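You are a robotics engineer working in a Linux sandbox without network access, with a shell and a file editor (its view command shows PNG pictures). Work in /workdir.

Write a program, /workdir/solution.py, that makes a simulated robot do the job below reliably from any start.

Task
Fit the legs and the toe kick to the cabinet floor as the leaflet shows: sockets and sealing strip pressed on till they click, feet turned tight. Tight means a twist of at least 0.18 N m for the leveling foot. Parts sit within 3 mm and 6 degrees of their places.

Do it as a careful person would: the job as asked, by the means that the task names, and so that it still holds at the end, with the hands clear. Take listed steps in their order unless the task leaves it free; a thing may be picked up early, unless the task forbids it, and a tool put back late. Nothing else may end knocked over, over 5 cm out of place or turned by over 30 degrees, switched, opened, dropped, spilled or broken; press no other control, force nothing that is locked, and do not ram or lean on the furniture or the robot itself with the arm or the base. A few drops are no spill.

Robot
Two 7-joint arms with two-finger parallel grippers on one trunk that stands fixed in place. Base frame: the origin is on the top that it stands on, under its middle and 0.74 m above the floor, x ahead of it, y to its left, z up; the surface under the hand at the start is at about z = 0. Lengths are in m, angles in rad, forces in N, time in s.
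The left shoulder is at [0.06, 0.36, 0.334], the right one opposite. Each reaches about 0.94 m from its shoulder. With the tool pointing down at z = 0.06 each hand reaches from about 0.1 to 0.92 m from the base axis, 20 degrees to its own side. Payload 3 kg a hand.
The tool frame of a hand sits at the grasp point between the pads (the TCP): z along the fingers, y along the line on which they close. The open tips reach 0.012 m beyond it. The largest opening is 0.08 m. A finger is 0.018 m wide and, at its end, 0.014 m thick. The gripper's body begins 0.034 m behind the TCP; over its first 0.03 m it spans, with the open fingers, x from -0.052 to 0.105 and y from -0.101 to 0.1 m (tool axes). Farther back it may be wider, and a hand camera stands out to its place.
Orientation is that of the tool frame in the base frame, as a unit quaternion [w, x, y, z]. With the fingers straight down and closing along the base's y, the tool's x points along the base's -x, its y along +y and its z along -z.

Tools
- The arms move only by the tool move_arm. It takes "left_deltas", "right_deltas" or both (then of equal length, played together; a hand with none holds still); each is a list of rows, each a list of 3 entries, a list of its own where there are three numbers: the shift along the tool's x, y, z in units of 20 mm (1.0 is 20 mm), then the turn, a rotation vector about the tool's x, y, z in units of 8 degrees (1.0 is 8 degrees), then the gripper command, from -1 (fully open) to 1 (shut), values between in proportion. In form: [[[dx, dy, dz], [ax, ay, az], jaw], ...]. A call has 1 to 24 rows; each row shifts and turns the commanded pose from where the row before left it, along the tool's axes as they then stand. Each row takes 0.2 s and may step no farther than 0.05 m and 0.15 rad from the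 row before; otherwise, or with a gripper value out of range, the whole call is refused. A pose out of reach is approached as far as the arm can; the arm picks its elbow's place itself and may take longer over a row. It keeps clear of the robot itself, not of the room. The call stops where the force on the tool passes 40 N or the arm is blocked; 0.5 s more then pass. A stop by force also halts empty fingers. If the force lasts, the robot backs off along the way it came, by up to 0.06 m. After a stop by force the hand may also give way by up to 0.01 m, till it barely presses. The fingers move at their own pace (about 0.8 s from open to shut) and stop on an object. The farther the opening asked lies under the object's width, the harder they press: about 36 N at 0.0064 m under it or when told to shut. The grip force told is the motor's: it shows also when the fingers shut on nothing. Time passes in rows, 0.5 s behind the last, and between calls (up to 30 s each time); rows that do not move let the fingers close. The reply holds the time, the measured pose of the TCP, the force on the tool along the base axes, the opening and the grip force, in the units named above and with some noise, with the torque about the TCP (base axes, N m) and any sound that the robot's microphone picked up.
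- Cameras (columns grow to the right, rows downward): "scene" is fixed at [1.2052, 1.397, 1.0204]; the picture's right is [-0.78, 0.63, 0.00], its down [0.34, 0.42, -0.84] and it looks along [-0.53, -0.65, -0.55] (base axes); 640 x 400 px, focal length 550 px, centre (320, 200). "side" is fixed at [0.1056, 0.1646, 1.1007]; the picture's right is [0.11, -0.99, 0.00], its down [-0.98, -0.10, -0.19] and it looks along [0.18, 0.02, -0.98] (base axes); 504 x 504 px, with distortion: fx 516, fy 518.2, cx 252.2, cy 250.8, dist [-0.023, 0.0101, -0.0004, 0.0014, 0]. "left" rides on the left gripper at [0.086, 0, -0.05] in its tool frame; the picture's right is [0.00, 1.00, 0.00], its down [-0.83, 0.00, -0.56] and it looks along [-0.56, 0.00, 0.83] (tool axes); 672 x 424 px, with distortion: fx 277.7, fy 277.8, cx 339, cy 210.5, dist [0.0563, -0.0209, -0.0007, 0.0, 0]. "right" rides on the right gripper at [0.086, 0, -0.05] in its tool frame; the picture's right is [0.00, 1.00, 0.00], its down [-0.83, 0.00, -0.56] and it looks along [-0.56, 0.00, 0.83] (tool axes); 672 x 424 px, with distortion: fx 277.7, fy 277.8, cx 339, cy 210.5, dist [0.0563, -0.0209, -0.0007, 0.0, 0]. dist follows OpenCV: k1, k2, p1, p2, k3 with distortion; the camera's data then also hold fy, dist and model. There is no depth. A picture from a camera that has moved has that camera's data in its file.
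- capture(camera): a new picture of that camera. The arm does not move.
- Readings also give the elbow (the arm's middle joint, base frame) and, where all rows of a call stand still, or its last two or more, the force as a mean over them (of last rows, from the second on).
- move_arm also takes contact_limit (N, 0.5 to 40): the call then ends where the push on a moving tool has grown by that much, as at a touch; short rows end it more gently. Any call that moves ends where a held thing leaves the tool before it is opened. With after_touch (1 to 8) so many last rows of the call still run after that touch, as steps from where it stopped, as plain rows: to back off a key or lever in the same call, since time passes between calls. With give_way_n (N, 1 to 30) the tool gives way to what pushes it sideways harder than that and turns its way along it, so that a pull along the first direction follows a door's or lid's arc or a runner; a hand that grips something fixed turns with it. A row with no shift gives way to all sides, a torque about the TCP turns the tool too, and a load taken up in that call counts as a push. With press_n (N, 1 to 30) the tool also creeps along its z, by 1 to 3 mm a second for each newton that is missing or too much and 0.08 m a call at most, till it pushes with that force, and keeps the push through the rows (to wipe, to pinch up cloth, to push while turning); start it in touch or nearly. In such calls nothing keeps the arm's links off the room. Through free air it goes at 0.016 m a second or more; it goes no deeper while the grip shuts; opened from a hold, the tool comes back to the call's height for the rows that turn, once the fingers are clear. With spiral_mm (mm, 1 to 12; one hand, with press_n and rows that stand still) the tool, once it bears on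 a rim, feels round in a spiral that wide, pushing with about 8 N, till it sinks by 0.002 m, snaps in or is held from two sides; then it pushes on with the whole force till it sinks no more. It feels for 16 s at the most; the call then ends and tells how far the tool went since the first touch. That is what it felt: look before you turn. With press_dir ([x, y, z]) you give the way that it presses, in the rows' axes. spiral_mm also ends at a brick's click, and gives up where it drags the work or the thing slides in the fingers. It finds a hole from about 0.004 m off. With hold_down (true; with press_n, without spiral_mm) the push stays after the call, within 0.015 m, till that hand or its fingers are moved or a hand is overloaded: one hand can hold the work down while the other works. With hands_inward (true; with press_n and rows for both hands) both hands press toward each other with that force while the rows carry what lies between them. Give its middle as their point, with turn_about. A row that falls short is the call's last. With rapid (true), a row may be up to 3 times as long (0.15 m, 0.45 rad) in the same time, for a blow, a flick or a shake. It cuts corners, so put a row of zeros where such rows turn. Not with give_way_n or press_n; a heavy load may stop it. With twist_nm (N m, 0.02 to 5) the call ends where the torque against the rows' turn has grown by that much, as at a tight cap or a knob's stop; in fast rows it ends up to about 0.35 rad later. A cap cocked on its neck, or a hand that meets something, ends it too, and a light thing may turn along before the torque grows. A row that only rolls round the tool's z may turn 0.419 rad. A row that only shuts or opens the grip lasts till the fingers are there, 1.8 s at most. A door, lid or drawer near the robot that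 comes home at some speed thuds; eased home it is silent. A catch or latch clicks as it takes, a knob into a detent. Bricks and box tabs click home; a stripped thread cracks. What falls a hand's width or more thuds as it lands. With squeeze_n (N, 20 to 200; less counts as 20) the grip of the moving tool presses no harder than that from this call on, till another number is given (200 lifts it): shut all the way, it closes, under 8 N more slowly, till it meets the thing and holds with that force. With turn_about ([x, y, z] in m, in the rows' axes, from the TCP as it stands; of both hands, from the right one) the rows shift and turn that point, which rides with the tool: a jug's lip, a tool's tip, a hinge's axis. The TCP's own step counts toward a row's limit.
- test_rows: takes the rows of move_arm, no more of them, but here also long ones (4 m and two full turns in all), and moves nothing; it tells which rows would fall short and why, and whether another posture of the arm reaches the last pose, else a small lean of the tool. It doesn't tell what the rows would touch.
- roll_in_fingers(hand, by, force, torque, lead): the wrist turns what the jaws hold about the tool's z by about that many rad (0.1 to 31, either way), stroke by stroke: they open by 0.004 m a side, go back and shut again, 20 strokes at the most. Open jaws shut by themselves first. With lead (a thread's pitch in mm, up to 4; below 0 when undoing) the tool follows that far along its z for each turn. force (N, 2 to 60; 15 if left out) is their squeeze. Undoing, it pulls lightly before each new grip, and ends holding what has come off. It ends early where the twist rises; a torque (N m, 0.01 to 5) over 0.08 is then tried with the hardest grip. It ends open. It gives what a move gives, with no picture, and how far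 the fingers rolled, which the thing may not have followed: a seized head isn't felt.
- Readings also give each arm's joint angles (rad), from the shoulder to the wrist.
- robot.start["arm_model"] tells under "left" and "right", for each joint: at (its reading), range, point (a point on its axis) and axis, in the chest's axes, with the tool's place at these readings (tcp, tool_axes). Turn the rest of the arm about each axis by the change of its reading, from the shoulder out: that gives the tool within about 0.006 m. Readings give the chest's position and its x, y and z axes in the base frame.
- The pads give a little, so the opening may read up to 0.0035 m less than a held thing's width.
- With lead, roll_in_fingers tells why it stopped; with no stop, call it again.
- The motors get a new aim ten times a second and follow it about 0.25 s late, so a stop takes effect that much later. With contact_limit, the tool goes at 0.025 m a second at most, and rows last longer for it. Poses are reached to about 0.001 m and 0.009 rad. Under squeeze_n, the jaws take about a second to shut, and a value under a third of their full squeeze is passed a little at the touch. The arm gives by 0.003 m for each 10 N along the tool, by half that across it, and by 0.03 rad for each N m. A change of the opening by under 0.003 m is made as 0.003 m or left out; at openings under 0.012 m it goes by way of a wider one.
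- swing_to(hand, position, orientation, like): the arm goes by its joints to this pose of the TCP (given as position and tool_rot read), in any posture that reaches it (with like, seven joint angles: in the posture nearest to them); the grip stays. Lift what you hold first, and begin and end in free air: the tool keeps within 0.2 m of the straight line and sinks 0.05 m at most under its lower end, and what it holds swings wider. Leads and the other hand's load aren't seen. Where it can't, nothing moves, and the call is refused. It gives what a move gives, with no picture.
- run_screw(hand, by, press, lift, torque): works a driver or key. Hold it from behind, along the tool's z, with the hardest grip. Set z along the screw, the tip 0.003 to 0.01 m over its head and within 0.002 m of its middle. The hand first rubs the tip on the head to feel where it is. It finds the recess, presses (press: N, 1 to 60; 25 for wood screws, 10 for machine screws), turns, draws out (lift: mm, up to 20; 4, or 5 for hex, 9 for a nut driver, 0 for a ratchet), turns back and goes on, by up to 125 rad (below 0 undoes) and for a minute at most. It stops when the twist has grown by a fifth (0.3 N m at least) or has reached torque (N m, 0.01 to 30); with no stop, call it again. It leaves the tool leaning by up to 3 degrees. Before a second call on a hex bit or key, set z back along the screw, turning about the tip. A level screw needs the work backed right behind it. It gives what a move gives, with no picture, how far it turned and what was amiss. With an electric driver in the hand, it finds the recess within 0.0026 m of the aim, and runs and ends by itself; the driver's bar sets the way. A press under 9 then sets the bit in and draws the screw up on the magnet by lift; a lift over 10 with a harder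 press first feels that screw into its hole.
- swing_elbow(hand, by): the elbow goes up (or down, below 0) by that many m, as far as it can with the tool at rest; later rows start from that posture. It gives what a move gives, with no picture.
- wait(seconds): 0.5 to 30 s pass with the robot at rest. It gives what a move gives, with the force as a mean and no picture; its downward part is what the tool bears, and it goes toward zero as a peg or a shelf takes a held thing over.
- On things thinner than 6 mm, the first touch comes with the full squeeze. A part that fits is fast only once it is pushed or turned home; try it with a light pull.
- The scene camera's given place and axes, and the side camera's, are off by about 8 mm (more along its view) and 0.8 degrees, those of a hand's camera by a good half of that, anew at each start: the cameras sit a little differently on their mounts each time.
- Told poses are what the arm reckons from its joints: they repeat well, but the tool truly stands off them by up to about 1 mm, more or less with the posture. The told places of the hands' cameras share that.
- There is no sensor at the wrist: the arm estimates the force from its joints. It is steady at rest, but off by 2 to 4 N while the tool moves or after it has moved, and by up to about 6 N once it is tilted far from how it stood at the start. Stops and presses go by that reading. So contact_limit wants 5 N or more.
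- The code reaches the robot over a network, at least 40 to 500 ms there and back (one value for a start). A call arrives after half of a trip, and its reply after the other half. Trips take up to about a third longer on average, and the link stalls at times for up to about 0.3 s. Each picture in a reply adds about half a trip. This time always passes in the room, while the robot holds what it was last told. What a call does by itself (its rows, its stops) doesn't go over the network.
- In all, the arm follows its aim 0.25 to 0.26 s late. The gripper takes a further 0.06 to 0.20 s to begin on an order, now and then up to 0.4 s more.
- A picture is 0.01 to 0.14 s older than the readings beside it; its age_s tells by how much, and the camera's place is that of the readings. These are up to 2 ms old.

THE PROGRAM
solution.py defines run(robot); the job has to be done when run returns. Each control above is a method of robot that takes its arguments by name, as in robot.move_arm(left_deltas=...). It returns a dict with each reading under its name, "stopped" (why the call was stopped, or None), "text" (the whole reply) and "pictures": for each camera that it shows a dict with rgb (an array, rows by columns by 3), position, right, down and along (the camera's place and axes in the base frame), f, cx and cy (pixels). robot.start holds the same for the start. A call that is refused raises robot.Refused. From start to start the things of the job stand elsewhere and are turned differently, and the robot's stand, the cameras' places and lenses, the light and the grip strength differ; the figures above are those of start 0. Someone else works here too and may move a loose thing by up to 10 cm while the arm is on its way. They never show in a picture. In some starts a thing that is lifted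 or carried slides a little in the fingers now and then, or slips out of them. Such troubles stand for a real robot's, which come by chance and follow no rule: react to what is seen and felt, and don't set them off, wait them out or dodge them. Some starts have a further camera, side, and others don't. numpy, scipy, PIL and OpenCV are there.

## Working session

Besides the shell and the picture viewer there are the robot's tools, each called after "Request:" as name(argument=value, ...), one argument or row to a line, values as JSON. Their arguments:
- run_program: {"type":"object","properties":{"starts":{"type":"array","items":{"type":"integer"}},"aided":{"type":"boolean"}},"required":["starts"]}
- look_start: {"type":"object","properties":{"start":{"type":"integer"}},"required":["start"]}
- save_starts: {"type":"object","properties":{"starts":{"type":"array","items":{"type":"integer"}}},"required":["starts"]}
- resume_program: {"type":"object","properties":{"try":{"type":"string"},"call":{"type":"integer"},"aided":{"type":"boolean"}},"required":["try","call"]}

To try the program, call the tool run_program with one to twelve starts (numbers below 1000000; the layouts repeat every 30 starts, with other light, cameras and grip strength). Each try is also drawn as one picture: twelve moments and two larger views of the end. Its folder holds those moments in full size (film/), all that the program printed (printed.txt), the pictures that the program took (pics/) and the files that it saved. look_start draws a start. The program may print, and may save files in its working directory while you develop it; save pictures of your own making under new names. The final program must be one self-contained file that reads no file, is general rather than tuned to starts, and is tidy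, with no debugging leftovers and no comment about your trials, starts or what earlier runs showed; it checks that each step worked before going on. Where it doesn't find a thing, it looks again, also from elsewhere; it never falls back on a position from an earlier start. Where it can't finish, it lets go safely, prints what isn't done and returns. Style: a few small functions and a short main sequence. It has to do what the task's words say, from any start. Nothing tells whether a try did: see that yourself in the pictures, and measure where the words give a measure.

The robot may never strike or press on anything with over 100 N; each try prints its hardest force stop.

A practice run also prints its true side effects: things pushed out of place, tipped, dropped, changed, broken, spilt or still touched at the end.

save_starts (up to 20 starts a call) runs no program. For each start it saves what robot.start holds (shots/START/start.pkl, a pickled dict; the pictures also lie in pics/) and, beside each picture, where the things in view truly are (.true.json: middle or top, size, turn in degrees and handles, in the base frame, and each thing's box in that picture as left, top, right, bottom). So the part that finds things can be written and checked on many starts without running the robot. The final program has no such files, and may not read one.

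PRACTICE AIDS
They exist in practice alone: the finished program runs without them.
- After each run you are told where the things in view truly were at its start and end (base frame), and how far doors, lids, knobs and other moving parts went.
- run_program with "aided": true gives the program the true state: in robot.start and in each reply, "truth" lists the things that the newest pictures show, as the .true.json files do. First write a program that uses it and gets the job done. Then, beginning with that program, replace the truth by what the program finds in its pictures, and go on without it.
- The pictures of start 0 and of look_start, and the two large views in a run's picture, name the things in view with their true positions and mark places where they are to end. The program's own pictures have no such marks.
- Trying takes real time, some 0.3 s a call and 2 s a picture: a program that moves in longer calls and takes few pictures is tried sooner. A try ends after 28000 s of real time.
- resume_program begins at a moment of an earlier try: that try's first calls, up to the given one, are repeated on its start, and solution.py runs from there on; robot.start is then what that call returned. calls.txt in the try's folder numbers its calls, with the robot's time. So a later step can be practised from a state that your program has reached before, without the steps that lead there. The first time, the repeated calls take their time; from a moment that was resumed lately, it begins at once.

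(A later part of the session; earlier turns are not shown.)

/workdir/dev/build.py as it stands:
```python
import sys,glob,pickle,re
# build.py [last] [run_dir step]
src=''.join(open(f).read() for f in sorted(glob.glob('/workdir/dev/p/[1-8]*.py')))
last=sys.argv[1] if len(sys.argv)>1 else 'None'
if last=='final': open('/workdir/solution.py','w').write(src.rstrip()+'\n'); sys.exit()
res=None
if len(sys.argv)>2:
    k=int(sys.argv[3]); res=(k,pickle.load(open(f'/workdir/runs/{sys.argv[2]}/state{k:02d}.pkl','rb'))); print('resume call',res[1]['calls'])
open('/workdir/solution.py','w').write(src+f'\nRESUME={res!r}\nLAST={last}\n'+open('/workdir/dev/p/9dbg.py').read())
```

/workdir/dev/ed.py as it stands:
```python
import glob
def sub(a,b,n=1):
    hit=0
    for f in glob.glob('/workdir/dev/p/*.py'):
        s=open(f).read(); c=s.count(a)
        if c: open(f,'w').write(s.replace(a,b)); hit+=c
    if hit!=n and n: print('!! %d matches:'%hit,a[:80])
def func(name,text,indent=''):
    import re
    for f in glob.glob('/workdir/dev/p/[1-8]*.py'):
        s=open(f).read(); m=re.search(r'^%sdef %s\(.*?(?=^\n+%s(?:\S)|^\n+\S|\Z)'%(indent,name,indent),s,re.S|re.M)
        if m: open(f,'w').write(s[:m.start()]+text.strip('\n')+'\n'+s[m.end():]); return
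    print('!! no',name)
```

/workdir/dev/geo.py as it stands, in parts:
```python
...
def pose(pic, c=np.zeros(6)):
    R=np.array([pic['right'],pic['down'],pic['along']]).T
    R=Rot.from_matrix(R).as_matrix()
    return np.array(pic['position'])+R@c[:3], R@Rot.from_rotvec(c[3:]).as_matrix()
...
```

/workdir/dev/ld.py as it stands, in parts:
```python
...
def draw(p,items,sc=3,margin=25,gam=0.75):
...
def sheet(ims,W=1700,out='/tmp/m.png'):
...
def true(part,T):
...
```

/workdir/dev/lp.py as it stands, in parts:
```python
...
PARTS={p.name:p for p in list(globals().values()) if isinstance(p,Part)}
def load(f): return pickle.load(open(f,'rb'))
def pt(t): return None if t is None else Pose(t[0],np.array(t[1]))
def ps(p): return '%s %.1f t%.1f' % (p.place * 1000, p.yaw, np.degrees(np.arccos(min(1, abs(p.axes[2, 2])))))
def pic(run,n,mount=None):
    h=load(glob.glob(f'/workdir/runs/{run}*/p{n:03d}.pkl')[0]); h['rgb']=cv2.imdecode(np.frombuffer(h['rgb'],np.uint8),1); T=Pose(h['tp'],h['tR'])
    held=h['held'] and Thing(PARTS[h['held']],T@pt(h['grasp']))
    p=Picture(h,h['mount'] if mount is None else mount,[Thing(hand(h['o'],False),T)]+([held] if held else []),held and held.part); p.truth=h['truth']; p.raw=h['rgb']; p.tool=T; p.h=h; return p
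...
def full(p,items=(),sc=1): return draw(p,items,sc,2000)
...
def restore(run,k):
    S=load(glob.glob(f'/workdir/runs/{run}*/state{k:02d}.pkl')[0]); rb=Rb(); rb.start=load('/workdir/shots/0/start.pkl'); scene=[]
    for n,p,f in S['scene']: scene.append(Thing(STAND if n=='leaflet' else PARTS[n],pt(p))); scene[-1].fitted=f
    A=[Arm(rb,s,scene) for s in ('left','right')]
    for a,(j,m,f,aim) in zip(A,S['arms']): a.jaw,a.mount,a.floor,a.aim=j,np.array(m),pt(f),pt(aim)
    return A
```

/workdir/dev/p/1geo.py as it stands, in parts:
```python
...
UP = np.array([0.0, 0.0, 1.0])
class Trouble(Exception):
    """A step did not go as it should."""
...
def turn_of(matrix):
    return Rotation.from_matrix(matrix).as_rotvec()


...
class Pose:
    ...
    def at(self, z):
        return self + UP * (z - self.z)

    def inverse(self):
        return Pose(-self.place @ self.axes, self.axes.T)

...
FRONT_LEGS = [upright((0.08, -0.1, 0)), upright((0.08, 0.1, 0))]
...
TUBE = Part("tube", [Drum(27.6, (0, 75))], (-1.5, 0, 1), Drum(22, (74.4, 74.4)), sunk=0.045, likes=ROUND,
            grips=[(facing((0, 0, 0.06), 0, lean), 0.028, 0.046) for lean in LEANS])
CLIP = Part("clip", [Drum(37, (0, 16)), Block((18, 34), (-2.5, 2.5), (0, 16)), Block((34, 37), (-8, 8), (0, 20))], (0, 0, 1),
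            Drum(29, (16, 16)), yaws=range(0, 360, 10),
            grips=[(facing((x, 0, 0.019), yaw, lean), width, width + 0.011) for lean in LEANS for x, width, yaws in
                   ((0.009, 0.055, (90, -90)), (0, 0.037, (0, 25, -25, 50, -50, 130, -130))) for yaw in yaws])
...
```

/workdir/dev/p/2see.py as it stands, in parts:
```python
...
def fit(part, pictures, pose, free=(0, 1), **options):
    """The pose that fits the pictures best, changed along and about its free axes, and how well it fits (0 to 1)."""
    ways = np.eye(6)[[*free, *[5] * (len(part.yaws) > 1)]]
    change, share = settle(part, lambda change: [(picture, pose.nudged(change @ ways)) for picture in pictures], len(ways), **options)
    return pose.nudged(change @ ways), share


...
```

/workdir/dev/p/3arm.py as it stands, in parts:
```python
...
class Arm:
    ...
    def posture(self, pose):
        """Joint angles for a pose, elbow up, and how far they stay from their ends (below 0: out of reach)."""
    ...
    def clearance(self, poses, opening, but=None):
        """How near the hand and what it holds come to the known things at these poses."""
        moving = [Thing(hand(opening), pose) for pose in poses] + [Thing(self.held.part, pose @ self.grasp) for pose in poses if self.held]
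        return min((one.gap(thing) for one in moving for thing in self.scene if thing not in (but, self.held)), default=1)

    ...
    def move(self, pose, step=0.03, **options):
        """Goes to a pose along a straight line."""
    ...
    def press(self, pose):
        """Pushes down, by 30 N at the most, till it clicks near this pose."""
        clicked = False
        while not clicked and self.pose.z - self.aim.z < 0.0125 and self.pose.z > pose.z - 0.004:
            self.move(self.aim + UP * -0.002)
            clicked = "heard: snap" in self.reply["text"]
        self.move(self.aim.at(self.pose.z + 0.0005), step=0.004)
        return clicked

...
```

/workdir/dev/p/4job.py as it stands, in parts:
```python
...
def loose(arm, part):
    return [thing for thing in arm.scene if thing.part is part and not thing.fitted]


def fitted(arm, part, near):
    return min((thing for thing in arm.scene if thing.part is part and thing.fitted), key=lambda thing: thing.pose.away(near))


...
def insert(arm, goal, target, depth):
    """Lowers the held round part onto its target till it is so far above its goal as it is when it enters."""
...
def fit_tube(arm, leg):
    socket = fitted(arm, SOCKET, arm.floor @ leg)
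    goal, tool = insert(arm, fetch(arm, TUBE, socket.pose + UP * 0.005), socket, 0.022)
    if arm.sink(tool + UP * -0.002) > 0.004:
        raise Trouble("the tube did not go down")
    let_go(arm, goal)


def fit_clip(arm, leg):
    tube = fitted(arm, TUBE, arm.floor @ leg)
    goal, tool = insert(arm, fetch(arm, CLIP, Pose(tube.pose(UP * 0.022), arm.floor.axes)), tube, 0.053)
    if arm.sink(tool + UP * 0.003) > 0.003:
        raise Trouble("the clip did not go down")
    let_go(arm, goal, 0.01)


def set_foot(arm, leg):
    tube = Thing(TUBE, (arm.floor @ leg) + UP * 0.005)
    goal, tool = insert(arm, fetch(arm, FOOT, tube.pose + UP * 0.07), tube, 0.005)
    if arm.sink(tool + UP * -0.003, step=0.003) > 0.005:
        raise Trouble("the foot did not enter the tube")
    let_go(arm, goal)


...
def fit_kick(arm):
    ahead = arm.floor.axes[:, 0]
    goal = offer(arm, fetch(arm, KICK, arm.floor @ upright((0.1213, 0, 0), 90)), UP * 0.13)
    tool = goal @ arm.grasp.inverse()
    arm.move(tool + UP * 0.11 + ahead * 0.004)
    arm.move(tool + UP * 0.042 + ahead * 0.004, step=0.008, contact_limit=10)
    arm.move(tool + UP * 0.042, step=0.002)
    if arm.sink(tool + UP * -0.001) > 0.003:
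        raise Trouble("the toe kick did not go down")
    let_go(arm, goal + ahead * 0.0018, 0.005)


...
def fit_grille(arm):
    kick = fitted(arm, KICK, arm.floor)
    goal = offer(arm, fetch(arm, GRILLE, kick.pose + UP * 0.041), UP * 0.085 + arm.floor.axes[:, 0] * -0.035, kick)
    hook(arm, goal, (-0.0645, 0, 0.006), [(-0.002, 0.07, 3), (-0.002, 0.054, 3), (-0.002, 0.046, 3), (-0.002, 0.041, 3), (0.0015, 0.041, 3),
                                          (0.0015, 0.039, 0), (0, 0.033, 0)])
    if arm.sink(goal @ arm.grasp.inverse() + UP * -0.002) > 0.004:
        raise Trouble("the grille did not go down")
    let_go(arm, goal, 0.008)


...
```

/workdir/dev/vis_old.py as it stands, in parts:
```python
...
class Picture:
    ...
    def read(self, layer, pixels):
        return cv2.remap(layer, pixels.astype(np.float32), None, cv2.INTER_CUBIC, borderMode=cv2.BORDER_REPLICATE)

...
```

Request:
resume_program(
  try="046_start3",
  call=101,
  aided=true,
)

```text
start 3: the program ran to its end; ended at 479 s after 149 calls; force stops 0; side effects: plinth leg0 is still touched; picture: runs/047_start3/film.png
truly, at the start (base frame, m): leg tube middle [0.26, 0.54, 0.038], turned 0.0 degrees; leg tube middle [0.325, 0.54, 0.038], turned 0.0 degrees; leg tube middle [0.39, 0.54, 0.038], turned 0.0 degrees; leg tube middle [0.455, 0.54, 0.038], turned 0.0 degrees; toe kick clip middle [0.169, 0.543, 0.012], turned -76.0 degrees; toe kick clip middle [0.361, 0.602, 0.012], turned -90.0 degrees; toe kick middle [0.38, -0.146, 0.046], turned -180.0 degrees; vent grille middle [0.564, 0.597, 0.025], turned 6.0 degrees; leg socket middle [0.26, 0.46, 0.023], turned 0.0 degrees; leveling foot middle [0.255, -0.06, 0.022], turned 0.0 degrees; leg socket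 middle [0.325, 0.46, 0.023], turned 0.0 degrees; leveling foot middle [0.332, -0.06, 0.022], turned 0.0 degrees; leg socket middle [0.39, 0.46, 0.023], turned 0.0 degrees; leveling foot middle [0.409, -0.06, 0.022], turned 0.0 degrees; leg socket middle [0.455, 0.46, 0.023], turned 0.0 degrees; leveling foot middle [0.486, -0.06, 0.022], turned 0.0 degrees
truly, at the end (base frame, m): leg tube middle [0.265, 0.294, 0.061], turned -60.0 degrees; leg tube middle [0.423, 0.295, 0.061], turned -44.0 degrees; leg tube middle [0.264, 0.095, 0.061], turned -8.0 degrees; leg tube middle [0.424, 0.095, 0.061], turned -68.0 degrees; toe kick clip middle [0.169, 0.543, 0.012], turned -76.0 degrees; toe kick clip middle [0.361, 0.602, 0.012], turned -90.0 degrees; toe kick middle [0.38, -0.146, 0.046], turned -180.0 degrees; vent grille middle [0.564, 0.597, 0.025], turned 6.0 degrees; leg socket middle [0.264, 0.295, 0.026], turned -67.0 degrees; leveling foot middle [0.255, -0.06, 0.022], turned 0.0 degrees; leg socket middle [0.423, 0.295, 0.026], turned 45.0 degrees; leveling foot middle [0.332, -0.06, 0.022], turned 0.0 degrees; leg socket middle [0.263, 0.095, 0.026], turned 15.0 degrees; leveling foot middle [0.409, -0.06, 0.022], turned 0.0 degrees; leg socket middle [0.423, 0.095, 0.026], turned 15.0 degrees; leveling foot middle [0.486, -0.06, 0.022], turned 0.0 degrees
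 0.075]
    grip 27.4 33.1
   p31 offer tube 0.91 d [-2.5  1.3 -0.4] [ 0.7 -0.4  0. ] -> [391.7 118.9  79.8] 142.4 t0.7 TRUE [0.395, 0.118, 0.118] y-68.0 t1 z[0.08, 0.156]
   p31 offer socket 0.99 d [-0.5 -0.   0. ] [0. 0. 0.] -> [421.1  96.3  18. ] -30.1 t0.0 TRUE [0.423, 0.095, 0.026] y15.0 t0 z[0.006, 0.045]
    sink 1.6 off [0.3 0.1 1.6] f [-3.  -0.8  4.2]
STEP 6 fit_tube call 179 real 122 cpu 36
   plan 1.02 [389.4 541.2  60. ] 165.0 t0.0 w 0.028 to 157
   plan 1.02 [324.5 541.1  60. ] 30.0 t15.0 w 0.028 to -53
   p32 fetch tube 0.90 d [-0.1 -1.1  0. ] [0. 0. 0.] -> [389.3 540.1   0. ] -0.0 t0.0 TRUE [0.39, 0.54, 0.038] y0.0 t0 z[0.0, 0.075]
    grip 27.0 33.1
   p33 offer tube 0.88 d [-1.8  1.  -0.6] [0.5 0.4 0. ] -> [227.9 111.   79.7] 157.6 t0.8 TRUE [0.231, 0.11, 0.118] y-8.0 t1 z[0.081, 0.156]
   p33 offer socket 1.00 d [-0.5 -0.1  0. ] [0. 0. 0.] -> [261.4  96.5  18. ] -45.1 t0.0 TRUE [0.263, 0.095, 0.026] y15.0 t0 z[0.006, 0.045]
    sink 1.0 off [-0.9  0.6  1. ] f [-3.6 -0.4  4.4]
STEP 7 fit_tube call 203 real 183 cpu 53
   plan 1.02 [324.5 541.1  60. ] 37.5 t15.0 w 0.028 to -8
   plan 1.01 [259.5 541.3  60. ] 37.5 t30.0 w 0.028 to -8
   p34 fetch tube 0.92 d [-0.2  0.1  0. ] [0. 0. 0.] -> [324.2 541.2   0. ] -0.0 t0.0 TRUE [0.325, 0.54, 0.038] y0.0 t0 z[0.0, 0.075]
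    grip 27.4 33.1
   p35 offer tube 0.72 d [-0.7  1.9  0.2] [-0.1 -0.6 -0. ] -> [455.7 293.7  80.1] -7.6 t0.7 TRUE [0.456, 0.293, 0.118] y-44.0 t0 z[0.08, 0.155]
   p35 offer socket 0.98 d [-0.2  0.1  0. ] [0. 0. 0.] -> [422. 296.  18.] -7.6 t0.0 TRUE [0.423, 0.295, 0.026] y45.0 t0 z[0.006, 0.045]
    sink 2.4 off [ 0.4 -0.5  2.4] f [-1.4 -0.9  7.6]
STEP 8 fit_tube call 227 real 240 cpu 79
   plan 0.89 [259.5 541.3  60. ] 45.0 t30.0 w 0.028 to -15
   p36 fetch tube 0.85 d [-0.2  0.1  0. ] [0. 0. 0.] -> [259.3 541.5   0. ] -0.0 t0.0 TRUE [0.26, 0.54, 0.038] y0.0 t0 z[0.0, 0.075]
    grip 27.0 32.9
   p37 offer tube 0.74 d [-1.5  1.3  3.9] [-1.  -2.3  0. ] -> [294.6 289.2  84. ] -15.1 t2.5 TRUE [0.296, 0.288, 0.118] y-60.0 t1 z[0.08, 0.156]
   p37 offer socket 0.96 d [0.1 0.2 0. ] [0. 0. 0.] -> [262.4 296.6  18. ] -15.1 t0.0 TRUE [0.263, 0.295, 0.026] y-67.0 t0 z[0.007, 0.046]
    sink 6.7 off [ 0.9 -0.3  6.7] f [-3.6 -0.8 17.7]
FAILED 8 fit_tube Trouble('the tube did not go down') ['run', 'fit_tube']
[266.7 293.5  83.7] -15.1 t32.6 0.027 [0.276, -0.037, 0.031, 2.904, 0.014, 0.843, 0.035]
[ 300.1 -450.   350. ] -0.1 t0.3 0.0799 [-0.354, -1.011, -0.003, 2.829, -0.005, 1.323, -0.353]
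```

```bash
cd /workdir; head -30 runs/047_start3/printed.txt | cut -c1-220; cat > /tmp/v.py <<'EOF'
exec(open('/workdir/dev/lp.py').read())
S=[]
for n in (33,35,37,38):
    p=pic('047',n); S.append(full(p,[]))
print(open('/workdir/dev/ld.py').read()[-1500:])
EOF
python3 /tmp/v.py
```

```text
STEP 3 fit_socket call 102 real 0 cpu 0
   plan 1.01 [324.1 460.8  37. ] -52.5 t30.0 w 0.038 to -8
   plan 1.01 [259.  460.9  37. ] 52.5 t30.0 w 0.038 to -8
   p26 fetch socket 0.99 d [ 0.9 -0.   0. ] [0. 0. 0.] -> [325.  460.8  15. ] -0.0 t0.0 TRUE [0.325, 0.46, 0.023] y0.0 t0 z[0.003, 0.042]
    grip 38.1 33.4
   p27 offer socket 0.88 d [0.8 1.8 0.2] [ 0.1  0.3 -0. ] -> [456.7 294.1  65.3] -7.8 t0.4 TRUE [0.457, 0.293, 0.072] y45.0 t0 z[0.053, 0.092]
   p27 offer hole 1.00 d [ 0.5 -0.7  0. ] [0. 0. 0.] -> [422.1 296.   18. ] -0.1 t0.0 
    #126 move_arm ['heard: snap']
    press True off [0.3 0.3 0.2] f [ 1.3  2.2 -3.1]
STEP 4 fit_socket call 129 real 48 cpu 17
   plan 0.96 [259.  460.9  37. ] 52.5 t30.0 w 0.038 to -15
   p28 fetch socket 0.92 d [0.2 0.7 0. ] [0. 0. 0.] -> [259.3 461.6  15. ] -0.0 t0.0 TRUE [0.26, 0.46, 0.023] y0.0 t0 z[0.003, 0.042]
    grip 37.7 33.5
   p29 offer socket 0.94 d [-1.6  2.5  0.1] [ 0.2  0.3 -0. ] -> [294.  290.5  64.8] -15.0 t0.6 TRUE [0.294, 0.289, 0.072] y-67.0 t0 z[0.052, 0.092]
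   p29 offer hole 1.00 d [ 0.7 -0.5  0. ] [0. 0. 0.] -> [262.3 296.4  18. ] -0.1 t0.0 
    #152 move_arm ['heard: snap']
    press True off [0.2 0.3 1.1] f [ 2.1 -1.2 -1.6]
STEP 5 fit_tube call 155 real 79 cpu 24
   plan 1.02 [454.1 540.9  60. ] -150.0 t0.0 w 0.028 to 142
   plan 1.02 [389.4 541.2  60. ] 165.0 t0.0 w 0.028 to 142
   p30 fetch tube 0.95 d [ 0.6 -0.7  0. ] [0. 0. 0.] -> [454.7 540.2   0. ] -0.0 t0.0 TRUE [0.455, 0.54, 0.038] y0.0 t0 z[0.0, 0.075]
    grip 27.4 33.1
   p31 offer tube 0.91 d [-2.5  1.3 -0.4] [ 0.7 -0.4  0. ] -> [391.7 118.9  79.8] 142.4 t0.7 TRUE [0.395, 0.118, 0.118] y-68.0 t1 z[0.08, 0.156]
   p31 offer socket 0.99 d [-0.5 -0.   0. ] [0. 0. 0.] -> [421.1  96.3  18. ] -30.1 t0.0 TRUE [0.423, 0.095, 0.026] y15.0 t0 z[0.006, 0.045]
    sink 1.6 off [0.3 0.1 1.6] f [-3.  -0.8  4.2]
STEP 6 fit_tube call 179 real 122 cpu 36
   plan 1.02 [389.4 541.2  60. ] 165.0 t0.0 w 0.028 to 157
   plan 1.02 [324.5 541.1  60. ] 30.0 t15.0 w 0.028 to -53
   p32 fetch tube 0.90 d [-0.1 -1.1  0. ] [0. 0. 0.] -> [389.3 540.1   0. ] -0.0 t0.0 TRUE [0.39, 0.54, 0.038] y0.0 t0 z[0.0, 0.075]
    grip 27.0 33.1
e((255*(p.raw/255.)**gam).astype(np.uint8)[:,:,::-1],None,fx=sc,fy=sc,interpolation=cv2.INTER_CUBIC); A=[]
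    for part,pose in items:
        e=p.outline(part,pose)
        if not len(e): continue
        px=p.pixels(pose(e[:,:3])); A.append(px)
        for q in px: cv2.circle(im,tuple(np.round(((q+0.5)*sc-0.5)*16).astype(int).tolist()),14,(0,0,255),-1,cv2.LINE_AA,4)
    if not A: return im
    A=np.vstack(A); lo=np.maximum((A.min(0)-margin)*sc,0).astype(int); hi=((A.max(0)+margin)*sc).astype(int)
    return im[lo[1]:hi[1],lo[0]:hi[0]]
def sheet(ims,W=1700,out='/tmp/m.png'):
    x=y=h=0; put=[]
    for im in ims:
        im=im[:,:W]
        if x+im.shape[1]>W: x=0; y+=h; h=0
        put.append((x,y,im)); x+=im.shape[1]+4; h=max(h,im.shape[0]+4)
    M=np.zeros((y+h,W,3),np.uint8)
    for x,y,im in put: M[y:y+im.shape[0],x:x+im.shape[1]]=im
    cv2.imwrite(out,M)
NAME={'socket':'leg socket','tube':'leg tube','clip':'toe kick clip','foot':'leveling foot','toe kick':'toe kick','grille':'vent grille','sealing strip':'sealing strip'}
Z={'socket':0.015,'tube':0,'clip':0,'foot':0.003,'toe kick':0,'grille':0,'sealing strip':0.012}
def true(part,T):
    o=[]
    if part.name=="sealing strip": return [upright([0.38,-0.215,0.012])]
    for t in T:
        if t['name']!=NAME[part.name]: continue
        c=at(t['centre'],Z[part.name]); y=t['yaw']
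        if part.name=="clip": y+=90; c=c-0.0095*heading(y)
        if part is KICK: c=c-[0,0.004,0]
        o.append(upright(c,y))
    return o
```

```bash
cd /workdir; cat > /tmp/v.py <<'EOF'
exec(open('/workdir/dev/lp.py').read())
S=[]
for n in (31,33,35,37):
    p=pic('047',n); g=p.tool@pt(p.h['grasp']); pose,share=fit(TUBE,[p],g,range(5),reaches=(12,8,5,3,2)); print(share,ps(pose))
    S.append(draw(p,[(TUBE,pose)],3,50))
sheet(S)
EOF
python3 /tmp/v.py
```

```text
0.9146606089119886 [391.75 118.91  79.84] 142.4 t0.7
0.8799426931887865 [227.9  111.05  79.7 ] 157.6 t0.8
0.7219223518422692 [455.72 293.68  80.13] -7.6 t0.7
0.7354843152725695 [294.61 289.2   83.97] -15.1 t2.5
```

View /tmp/m.png

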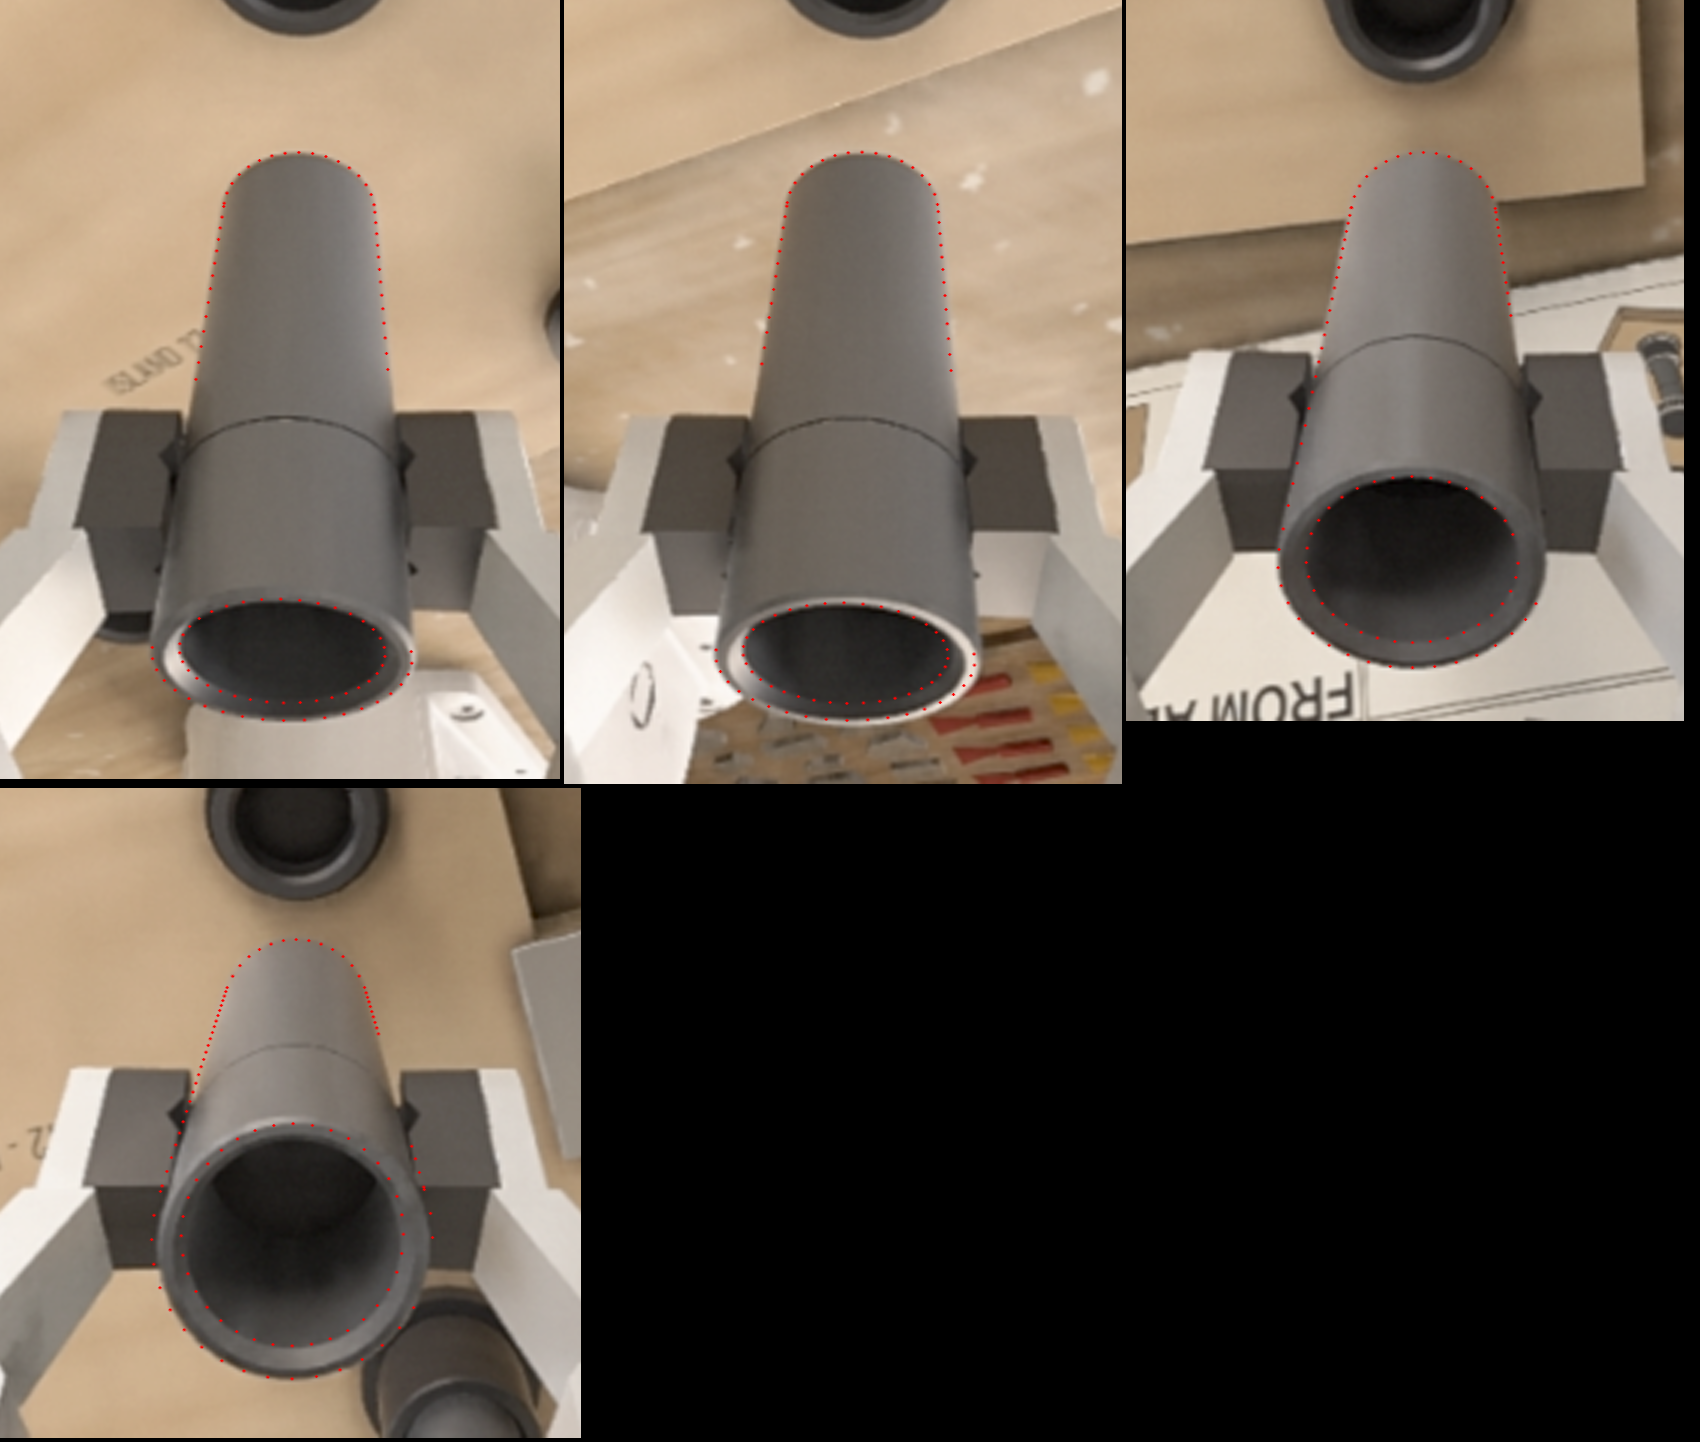

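```bash
cd /workdir; cat > /tmp/v.py <<'EOF'
exec(open('/workdir/dev/lp.py').read())
S=[]
for n in (27,29,31,33,35,37):
    p=pic('047',n); g=p.tool@pt(p.h['grasp']); part=PARTS[p.h['held']]
    for R in ((12,8,5,3,2),(6,4,2.5,1.5),(8,5,3,2),(4,3,2)):
        t=time.time(); pose,share=fit(part,[p],g,range(5),reaches=R); d=(p.tool.inverse()@pose); e=pt(p.h['grasp']); print(n,R,'%.2f'%share,(d.place-e.place)*1000,np.degrees(turn_of(d.axes@e.axes.T)),'%.2fs'%(time.time()-t))
EOF
python3 /tmp/v.py
```

```text
27 (12, 8, 5, 3, 2) 0.88 [-0.42  1.94 -0.42] [-0.09  0.29 -0.05] 0.03s
27 (6, 4, 2.5, 1.5) 0.94 [-0.27  1.95 -0.43] [-0.13  0.59 -0.08] 0.02s
27 (8, 5, 3, 2) 0.94 [-0.31  1.94 -0.42] [-0.09  0.54 -0.05] 0.02s
27 (4, 3, 2) 0.79 [ 0.05  2.35 -0.87] [-1.84 -1.02 -1.06] 0.02s
29 (12, 8, 5, 3, 2) 0.94 [1.95 2.   1.05] [-0.22  0.34 -0.12] 0.03s
29 (6, 4, 2.5, 1.5) 0.96 [1.88 2.   1.07] [-0.21  0.26 -0.12] 0.02s
29 (8, 5, 3, 2) 0.94 [1.94 2.01 1.05] [-0.23  0.3  -0.13] 0.02s
29 (4, 3, 2) 0.72 [0.77 1.97 1.79] [-1.09  1.53 -0.63] 0.02s
31 (12, 8, 5, 3, 2) 0.91 [-2.78  0.43  0.35] [-0.65 -0.38 -0.  ] 0.03s
31 (6, 4, 2.5, 1.5) 0.90 [-2.78  0.43  0.35] [-0.68 -0.34  0.  ] 0.03s
31 (8, 5, 3, 2) 0.91 [-2.77  0.44  0.35] [-0.66 -0.38 -0.  ] 0.03s
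31 (4, 3, 2) 0.91 [-2.75  0.44  0.35] [-0.65 -0.37 -0.  ] 0.02s
33 (12, 8, 5, 3, 2) 0.88 [-2.   -0.25  0.6 ] [-0.46  0.44 -0.  ] 0.03s
33 (6, 4, 2.5, 1.5) 0.88 [-1.99 -0.26  0.62] [-0.45  0.5  -0.  ] 0.02s
33 (8, 5, 3, 2) 0.88 [-1.98 -0.24  0.6 ] [-0.46  0.45 -0.  ] 0.02s
33 (4, 3, 2) 0.88 [-1.98 -0.24  0.59] [-0.45  0.43  0.  ] 0.02s
35 (12, 8, 5, 3, 2) 0.72 [0.96 1.75 0.01] [ 0.07 -0.63  0.02] 0.03s
35 (6, 4, 2.5, 1.5) 0.69 [1.01 1.78 0.01] [ 0.05 -0.59  0.01] 0.02s
35 (8, 5, 3, 2) 0.72 [0.98 1.7  0.02] [ 0.12 -0.6   0.03] 0.02s
35 (4, 3, 2) 0.39 [ 1.74  1.72 -0.94] [-1.92 -0.4  -0.51] 0.02s
37 (12, 8, 5, 3, 2) 0.74 [ 3.51  0.86 -2.44] [ 0.85 -2.27  0.49] 0.03s
37 (6, 4, 2.5, 1.5) 0.57 [ 1.86  0.9  -0.44] [ 0.14 -0.56  0.08] 0.02s
37 (8, 5, 3, 2) 0.72 [ 2.33  0.83 -1.02] [ 0.75 -1.27  0.43] 0.02s
37 (4, 3, 2) 0.55 [0.92 0.9  0.74] [-0.18  0.58 -0.11] 0.02s
```

```bash
cd /workdir/dev; cat > /tmp/e.py <<'EOF'
import sys; sys.path.insert(0,'/workdir/dev')
from ed import *
sub("    if arm.sink(tool + UP * -0.002) > 0.004:\n        raise Trouble(\"the tube", "    if arm.sink(tool) > 0.008:\n        raise Trouble(\"the tube")
sub("arm.sink(tool + UP * 0.003) > 0.003","arm.sink(tool + UP * 0.006) > 0.004")
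sub("arm.sink(tool + UP * -0.003, step=0.003) > 0.005","arm.sink(tool, step=0.003) > 0.003")
sub("arm.sink(tool + UP * -0.001) > 0.003","arm.sink(tool) > 0.004")
sub("arm.sink(goal @ arm.grasp.inverse() + UP * -0.002) > 0.004","arm.sink(goal @ arm.grasp.inverse()) > 0.004")
func("sink",'''
    def sink(self, pose, step=0.004):
        """Goes down in short steps till something holds the hand up, or a little past a pose; tells how far above that it stays."""
        while self.aim.z > pose.z - 0.005 and self.pose.z - self.aim.z < 0.002:
            self.move(pose.at(self.aim.z - step), step=0.004)
        return self.pose.z - pose.z
''','    ')
sub("self.pose.z > pose.z - 0.004:","self.pose.z > pose.z - 0.007:")
EOF
python3 /tmp/e.py; python3 build.py None 047_start3 8
```

```text
resume call 227
```

```bash
cd /workdir; sed -n '100,104p;225,230p' runs/047_start3/calls.txt | cut -c1-150; wc -l runs/047_start3/calls.txt
```

```text
100 204.3 s move_arm
101 205.9 s move_arm
102 206.9 s wait
103 223.7 s move_arm
104 225.1 s move_arm
225 437.4 s move_arm
226 438.8 s move_arm
227 440.4 s move_arm
228 455.9 s move_arm
229 456.8 s move_arm
230 458.8 s swing_to
250 runs/047_start3/calls.txt
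```

Request:
resume_program(
  try="047_start3",
  call=227,
  aided=true,
)

```text
start 3: the program ran to its end; ended at 520 s after 57 calls; force stops 0; side effects: none; picture: runs/048_start3/film.png
truly, at the start (base frame, m): leg tube middle [0.26, 0.54, 0.038], turned 0.0 degrees; leg tube middle [0.325, 0.54, 0.038], turned 0.0 degrees; leg tube middle [0.39, 0.54, 0.038], turned 0.0 degrees; leg tube middle [0.455, 0.54, 0.038], turned 0.0 degrees; toe kick clip middle [0.169, 0.543, 0.012], turned -76.0 degrees; toe kick clip middle [0.361, 0.602, 0.012], turned -90.0 degrees; toe kick middle [0.38, -0.146, 0.046], turned -180.0 degrees; vent grille middle [0.564, 0.597, 0.025], turned 6.0 degrees; leg socket middle [0.26, 0.46, 0.023], turned 0.0 degrees; leveling foot middle [0.255, -0.06, 0.022], turned 0.0 degrees; leg socket middle [0.325, 0.46, 0.023], turned 0.0 degrees; leveling foot middle [0.332, -0.06, 0.022], turned 0.0 degrees; leg socket middle [0.39, 0.46, 0.023], turned 0.0 degrees; leveling foot middle [0.409, -0.06, 0.022], turned 0.0 degrees; leg socket middle [0.455, 0.46, 0.023], turned 0.0 degrees; leveling foot middle [0.486, -0.06, 0.022], turned 0.0 degrees
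truly, at the end (base frame, m): leg tube middle [0.265, 0.295, 0.061], turned -60.0 degrees; leg tube middle [0.423, 0.295, 0.061], turned -44.0 degrees; leg tube middle [0.264, 0.095, 0.061], turned -8.0 degrees; leg tube middle [0.423, 0.095, 0.061], turned -68.0 degrees; toe kick clip middle [0.169, 0.543, 0.012], turned -76.0 degrees; toe kick clip middle [0.433, 0.095, 0.057], turned -90.0 degrees; toe kick middle [0.38, -0.146, 0.046], turned -180.0 degrees; vent grille middle [0.564, 0.597, 0.025], turned 6.0 degrees; leg socket middle [0.263, 0.295, 0.026], turned -67.0 degrees; leveling foot middle [0.255, -0.06, 0.022], turned 0.0 degrees; leg socket middle [0.423, 0.295, 0.026], turned 45.0 degrees; leveling foot middle [0.332, -0.06, 0.022], turned 0.0 degrees; leg socket middle [0.263, 0.095, 0.026], turned 15.0 degrees; leveling foot middle [0.409, -0.06, 0.022], turned 0.0 degrees; leg socket middle [0.423, 0.095, 0.026], turned 15.0 degrees; leveling foot middle [0.486, -0.06, 0.022], turned 0.0 degrees
STEP 8 fit_tube call 228 real 0 cpu 0
   plan 0.89 [259.5 541.3  60. ] 45.0 t30.0 w 0.028 to -15
   p36 fetch tube 0.89 d [-0.1  0.   0. ] [0. 0. 0.] -> [259.4 541.4   0. ] -0.0 t0.0 TRUE [0.26, 0.54, 0.038] y0.0 t0 z[0.0, 0.075]
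    grip 27.0 33.5
   p37 offer tube 0.70 d [-1.6  1.5  2.8] [-0.7 -2.   0. ] -> [294.5 289.2  83.2] -14.9 t2.3 TRUE [0.295, 0.288, 0.118] y-60.0 t1 z[0.08, 0.156]
   p37 offer socket 0.92 d [-0.1  0.1  0. ] [0. 0. 0.] -> [262.2 296.6  18. ] -15.1 t0.0 TRUE [0.263, 0.295, 0.026] y-67.0 t0 z[0.007, 0.046]
    sink 3.7 off [0.8 0.3 3.7] f [-1.4 -1.1 11.8]
STEP 9 fit_clip call 251 real 39 cpu 11
   plan 0.34 [359.7 602.8  19. ] -90.5 t0.0 w 0.055 to -90
   plan -0.00 [159.1 542.   19. ] 14.0 t30.0 w 0.037 to -0
   p38 fetch clip 0.86 d [ 0.7 -0.5  0. ] [ 0.   0.  -0.3] -> [351.5 602.4   0. ] -0.8 t0.0 TRUE [0.361, 0.602, 0.012] y-90.0 t0 z[0.0, 0.023]
    grip 55.1 33.3
   p39 offer clip 0.85 d [-0.6 -1.  -0.2] [ 0.6 -0.   0.6] -> [420.5  60.1 132.8] 0.4 t0.6 TRUE [0.431, 0.06, 0.145] y-90.0 t0 z[0.133, 0.157]
   p39 offer tube 0.87 d [ 1.8 -0.1  0. ] [0. 0. 0.] -> [422.9  96.2  23. ] 142.4 t0.0 TRUE [0.424, 0.095, 0.061] y-68.0 t0 z[0.023, 0.098]
    sink -5.9 off [-0.1 -0.6 -5.9] f [-0.6 -0.6 -0.3]
STEP 10 fit_clip call 282 real 70 cpu 14
   plan -0.00 [167.8 544.1  19. ] 104.0 t30.0 w 0.055 to 90
FAILED 10 fit_clip Trouble('there is no room to take the clip') ['run', 'fit_clip', 'fetch']
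[432.8  97.2 113.8] -90.6 t0.6 0.0651 [0.632, 0.154, -0.017, 2.553, 0.023, 0.426, -0.988]
[ 300.1 -450.   350. ] -0.1 t0.3 0.0799 [-0.353, -1.011, -0.003, 2.829, -0.005, 1.323, -0.353]
```

```bash
cd /workdir; cat > /tmp/v.py <<'EOF'
exec(open('/workdir/dev/lp.py').read())
L,R=restore('048',10)
th=loose(L,CLIP)[0]; tube=fitted(L,TUBE,L.floor@FRONT_LEGS[1]); goal=Pose(tube.pose(UP*0.022),L.floor.axes)
for grip,w,o in CLIP.grips:
    t=th.pose@grip; g=goal@grip
    print('%5.0f %3.0f'%(grip.yaw,np.degrees(np.arccos(-grip.axes[2,2]))),w,'take clr %.1f'%(L.clearance([t],o,th)*1000),[(round(L.posture(t+UP*r)[1],2),round(L.posture(t+UP*r)[0][4],2)) for r in (0,0.12)],'place clr %.1f'%(L.clearance([g],o,th)*1000),[(round(L.posture(g+UP*r)[1],2)) for r in (0,0.12)])
EOF
python3 /tmp/v.py | sed 's/np.float64//g'
```

```text
   90   0 0.055 take clr 7.0 [((0.25), (2.41)), (-1, (1.26))] place clr -0.0 [(0.26), (0.25)]
  -90   0 0.055 take clr 7.0 [((0.25), (-2.41)), ((0.06), (2.57))] place clr 0.0 [(0.25), (0.25)]
   -0   0 0.037 take clr 35.1 [((0.23), (-2.42)), (-1, (-1.19))] place clr 0.0 [(0.23), (0.22)]
   25   0 0.037 take clr 17.9 [((0.23), (2.42)), (-1, (1.19))] place clr 0.0 [(0.23), (0.22)]
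  -25   0 0.037 take clr 38.0 [((0.23), (-2.42)), (-1, (-1.19))] place clr 0.0 [(0.23), (0.22)]
   50   0 0.037 take clr 12.0 [((0.23), (2.42)), (-1, (1.19))] place clr 0.0 [(0.23), (0.22)]
  -50   0 0.037 take clr 20.3 [((0.23), (-2.42)), (-1, (-1.19))] place clr 0.0 [(0.23), (0.22)]
  130   0 0.037 take clr 20.3 [((0.23), (2.42)), (-1, (1.19))] place clr 0.0 [(0.29), (0.29)]
 -130   0 0.037 take clr 12.0 [((0.23), (-2.42)), (-1, (-1.19))] place clr 0.0 [(0.23), (0.22)]
   90  15 0.055 take clr 7.0 [((0.04), (1.13)), (-1, (0.62))] place clr -2.4 [(0.32), (0.25)]
  -90  15 0.055 take clr 7.0 [((0.13), (-2.46)), ((0.12), (2.61))] place clr -2.4 [(0.34), (0.3)]
   -0  15 0.037 take clr 25.9 [((0.03), (-1.2)), (-1, (-0.74))] place clr -2.4 [(0.39), (0.41)]
   25  15 0.037 take clr 17.9 [((0.01), (-0.9)), (-1, (-0.4))] place clr -2.4 [(0.37), (0.38)]
  -25  15 0.037 take clr 29.1 [((0.06), (-1.54)), (-1, (-1.03))] place clr -2.4 [(0.39), (0.4)]
   50  15 0.037 take clr 12.0 [(-1, (0.7)), (-1, (0.07))] place clr -2.4 [(0.34), (0.33)]
  -50  15 0.037 take clr 20.6 [((0.09), (-1.92)), (-1, (-1.28))] place clr -2.4 [(0.37), (0.37)]
  130  15 0.037 take clr 20.4 [((0.07), (1.69)), (-1, (1.13))] place clr -2.4 [(0.32), (0.17)]
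 -130  15 0.037 take clr 15.5 [((0.08), (-2.68)), ((0.01), (2.5))] place clr -2.4 [(0.29), (0.17)]
   90  30 0.055 take clr 4.8 [((0.12), (0.75)), ((0.03), (0.36))] place clr -2.3 [(0.37), (0.28)]
  -90  30 0.055 take clr 4.9 [((0.03), (-2.32)), ((0.06), (2.8))] place clr -2.3 [(0.43), (0.38)]
   -0  30 0.037 take clr 14.1 [((0.11), (-0.81)), ((0.0), (-0.39))] place clr -2.3 [(0.58), (0.6)]
   25  30 0.037 take clr 14.2 [((0.12), (-0.41)), ((0.06), (-0.17))] place clr -2.3 [(0.54), (0.55)]
  -25  30 0.037 take clr 13.3 [((0.08), (-1.2)), (-1, (-0.68))] place clr -2.3 [(0.58), (0.59)]
   50  30 0.037 take clr 12.0 [((0.12), (0.05)), ((0.07), (0.02))] place clr -2.3 [(0.47), (0.45)]
  -50  30 0.037 take clr 13.6 [((0.05), (-1.63)), (-1, (-1.06))] place clr -2.3 [(0.53), (0.53)]
  130  30 0.037 take clr 21.2 [((0.07), (1.37)), (-1, (0.82))] place clr -2.3 [(0.33), (0.12)]
 -130  30 0.037 take clr 17.3 [(-1, (-2.86)), (-1, (2.53))] place clr -2.3 [(0.32), (0.17)]
```

```bash
cd /workdir/dev; cat > /tmp/e.py <<'EOF'
import sys; sys.path.insert(0,'/workdir/dev')
from ed import *
sub("Pose(tube.pose(UP * 0.022), arm.floor.axes)), tube, 0.053)","Pose(tube.pose(UP * 0.027), arm.floor.axes)), tube, 0.048)")
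sub("arm.sink(tool + UP * 0.006) > 0.004","arm.sink(tool) > 0.005")
EOF
python3 /tmp/e.py; python3 build.py None 048_start3 10; ls /workdir/shots; python3 - <<'EOF'
import json,glob
for s in range(20):
    f=glob.glob(f'/workdir/shots/{s}/pics/*scene*.true.json')
    T=json.load(open(f[0])); T=T if isinstance(T,list) else T[list(T)[0]]
    print(s,[(t['name'][-6:],t['centre'][:2],t['yaw']) for t in T if t['name'] in('toe kick clip','vent grille')])
EOF
```

```text
resume call 282
0
1
10
11
12
13
14
15
16
17
18
19
2
3
4
5
6
7
8
9Traceback (most recent call last):
  File "<stdin>", line 5, in <module>
TypeError: 'float' object is not iterable
```

Request:
resume_program(
  try="048_start3",
  call=282,
  aided=true,
)

```text
start 3: the program ran to its end; ended at 721 s after 129 calls; force stops 0; side effects: plinth foot2 is still touched; picture: runs/049_start3/film.png
truly, at the start (base frame, m): leg tube middle [0.26, 0.54, 0.038], turned 0.0 degrees; leg tube middle [0.325, 0.54, 0.038], turned 0.0 degrees; leg tube middle [0.39, 0.54, 0.038], turned 0.0 degrees; leg tube middle [0.455, 0.54, 0.038], turned 0.0 degrees; toe kick clip middle [0.169, 0.543, 0.012], turned -76.0 degrees; toe kick clip middle [0.361, 0.602, 0.012], turned -90.0 degrees; toe kick middle [0.38, -0.146, 0.046], turned -180.0 degrees; vent grille middle [0.564, 0.597, 0.025], turned 6.0 degrees; leg socket middle [0.26, 0.46, 0.023], turned 0.0 degrees; leveling foot middle [0.255, -0.06, 0.022], turned 0.0 degrees; leg socket middle [0.325, 0.46, 0.023], turned 0.0 degrees; leveling foot middle [0.332, -0.06, 0.022], turned 0.0 degrees; leg socket middle [0.39, 0.46, 0.023], turned 0.0 degrees; leveling foot middle [0.409, -0.06, 0.022], turned 0.0 degrees; leg socket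 middle [0.455, 0.46, 0.023], turned 0.0 degrees; leveling foot middle [0.486, -0.06, 0.022], turned 0.0 degrees
truly, at the end (base frame, m): leg tube middle [0.265, 0.295, 0.061], turned -60.0 degrees; leg tube middle [0.423, 0.295, 0.061], turned -44.0 degrees; leg tube middle [0.264, 0.096, 0.061], turned -8.0 degrees; leg tube middle [0.423, 0.095, 0.061], turned 19.0 degrees; toe kick clip middle [0.432, 0.295, 0.057], turned -88.0 degrees; toe kick clip middle [0.433, 0.095, 0.057], turned -91.0 degrees; toe kick middle [0.38, -0.146, 0.046], turned -180.0 degrees; vent grille middle [0.564, 0.597, 0.025], turned 6.0 degrees; leg socket middle [0.263, 0.295, 0.026], turned -67.0 degrees; leveling foot middle [0.255, -0.06, 0.022], turned 0.0 degrees; leg socket middle [0.423, 0.295, 0.026], turned 45.0 degrees; leveling foot middle [0.332, -0.06, 0.022], turned 0.0 degrees; leg socket middle [0.263, 0.095, 0.026], turned 14.0 degrees; leveling foot middle [0.264, 0.101, 0.116], turned 15.0 degrees; leg socket middle [0.423, 0.095, 0.026], turned 14.0 degrees; leveling foot middle [0.423, 0.095, 0.1], turned 42.0 degrees
STEP 10 fit_clip call 283 real 0 cpu 0
   plan 0.73 [159.1 542.   19. ] 64.0 t30.0 w 0.037 to 50
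   p40 fetch clip 0.91 d [0.2 0.2 0. ] [ 0.   0.  -0.4] -> [159.4 542.2   0. ] 13.6 t0.0 TRUE [0.169, 0.543, 0.012] y-76.0 t0 z[0.0, 0.023]
    grip 35.5 33.3
   p41 offer clip 0.56 d [-0.8  1.9 -2.4] [-1.4  0.5 -2. ] -> [443.9 324.7 131.3] -2.2 t1.6 TRUE [0.454, 0.323, 0.145] y-90.0 t0 z[0.133, 0.156]
   p41 offer tube 0.58 d [-0.4  0.2  0. ] [0. 0. 0.] -> [421.5 296.2  23. ] -7.6 t0.0 TRUE [0.423, 0.295, 0.061] y-44.0 t0 z[0.023, 0.098]
    sink -5.1 off [ 0.2  0.1 -5.1] f [-0.1 -1.7  1.1]
STEP 11 park call 314 real 31 cpu 2
STEP 12 set_foot call 316 real 34 cpu 2
   plan 1.03 [486.7 -60.3  38. ] 45.0 t12.0 w 0.054 to -0
   plan 1.02 [410.3 -60.   38. ] -7.5 t12.0 w 0.054 to -0
   p42 fetch foot 0.68 d [-0.2  0.2  0. ] [0. 0. 0.] -> [486.5 -60.1   3. ] -0.0 t0.0 TRUE [0.486, -0.06, 0.022] y0.0 t0 z[0.003, 0.04]
    grip 52.9 33.0
   p43 offer foot 0.73 d [-0.4  0.1 -0.7] [-0.2 -0.3  0. ] -> [457.   95.7 131.6] 0.1 t0.3 TRUE [0.457, 0.095, 0.15] y-45.0 t0 z[0.132, 0.169]
   p43 offer tube 0.80 d [1.2 1.  0. ] [0. 0. 0.] -> [424.   96.2  23. ] -0.2 t0.0 TRUE [0.423, 0.095, 0.061] y-68.0 t0 z[0.023, 0.098]
    sink -0.3 off [ 0.7  0.2 -0.3] f [-3.5 -2.7  9.9]
STEP 13 run_down call 335 real 64 cpu 10
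STEP 14 tighten call 369 real 116 cpu 10
    grip 27.0 33.2
    grip 52.2 33.4
STEP 15 set_foot call 395 real 149 cpu 11
   plan 1.02 [410.3 -60.   38. ] 52.5 t12.0 w 0.054 to 67
   plan 1.02 [333.  -59.8  38. ] 45.0 t12.0 w 0.054 to 67
   p44 fetch foot 0.67 d [-0.8  0.1  0. ] [0. 0. 0.] -> [409.5 -60.    3. ] -0.0 t0.0 TRUE [0.409, -0.06, 0.022] y0.0 t0 z[0.003, 0.04]
    grip 52.5 33.0
   p45 offer foot 0.62 d [-0.6 -5.4  4. ] [-4.   3.8 -0. ] -> [275.9 122.6 136.9] 67.6 t5.5 TRUE [0.276, 0.128, 0.151] y15.0 t0 z[0.133, 0.17]
   p45 offer tube 0.73 d [ 0.7 -0.1  0. ] [0. 0. 0.] -> [263.5  95.7  23. ] -0.2 t0.0 TRUE [0.264, 0.095, 0.061] y-8.0 t0 z[0.023, 0.098]
    sink 8.1 off [0.2 1.6 8.1] f [-0.5  0.9  6.9]
FAILED 15 set_foot Trouble('the foot did not enter the tube') ['run', 'set_foot']
[ -0.4 849.9 350.4] 100.1 t0.1 0.0696 [-1.634, -0.175, -0.058, 2.22, -0.01, 1.096, 0.061]
[265.6  99.9 132.4] 67.4 t8.9 0.0525 [1.129, 0.257, 0.007, 2.279, 0.091, 0.749, -0.113]
```

```bash
cd /workdir; ls shots/3 shots/3/pics; head -c 900 shots/3/pics/*scene*.true.json
```

```text
shots/3:
pics
start.pkl

shots/3/pics:
000_left.json
000_left.png
000_left.true.json
000_right.json
000_right.png
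000_right.true.json
000_scene.json
000_scene.png
000_scene.true.json
000_side.json
000_side.png
000_side.true.json
{"time_s": 0.0, "things": [{"name": "leg tube", "centre": [0.26, 0.54, 0.038], "size": [0.028, 0.028, 0.075], "yaw": 0.0, "tilt": 0, "foot_top_z": [0.0, 0.075], "box": [332, 124, 342, 146]}, {"name": "leg tube", "centre": [0.325, 0.54, 0.038], "size": [0.028, 0.028, 0.075], "yaw": 0.0, "tilt": 0, "foot_top_z": [0.0, 0.075], "box": [354, 125, 364, 147]}, {"name": "leg tube", "centre": [0.39, 0.54, 0.038], "size": [0.028, 0.028, 0.075], "yaw": 0.0, "tilt": 0, "foot_top_z": [0.0, 0.075], "box": [375, 127, 386, 149]}, {"name": "leg tube", "centre": [0.455, 0.54, 0.038], "size": [0.028, 0.028, 0.075], "yaw": 0.0, "tilt": 0, "foot_top_z": [0.0, 0.075], "box": [396, 128, 408, 150]}, {"name": "toe kick clip", "centre": [0.169, 0.543, 0.012], "size": [0.037, 0.056, 0.023], "yaw": -76.0, "tilt": 0, "foot_top_z": [0.0, 0.023], "box": [299, 138, 317, 149]}, {"name": "toe kick clip", "centre": [0.361
```

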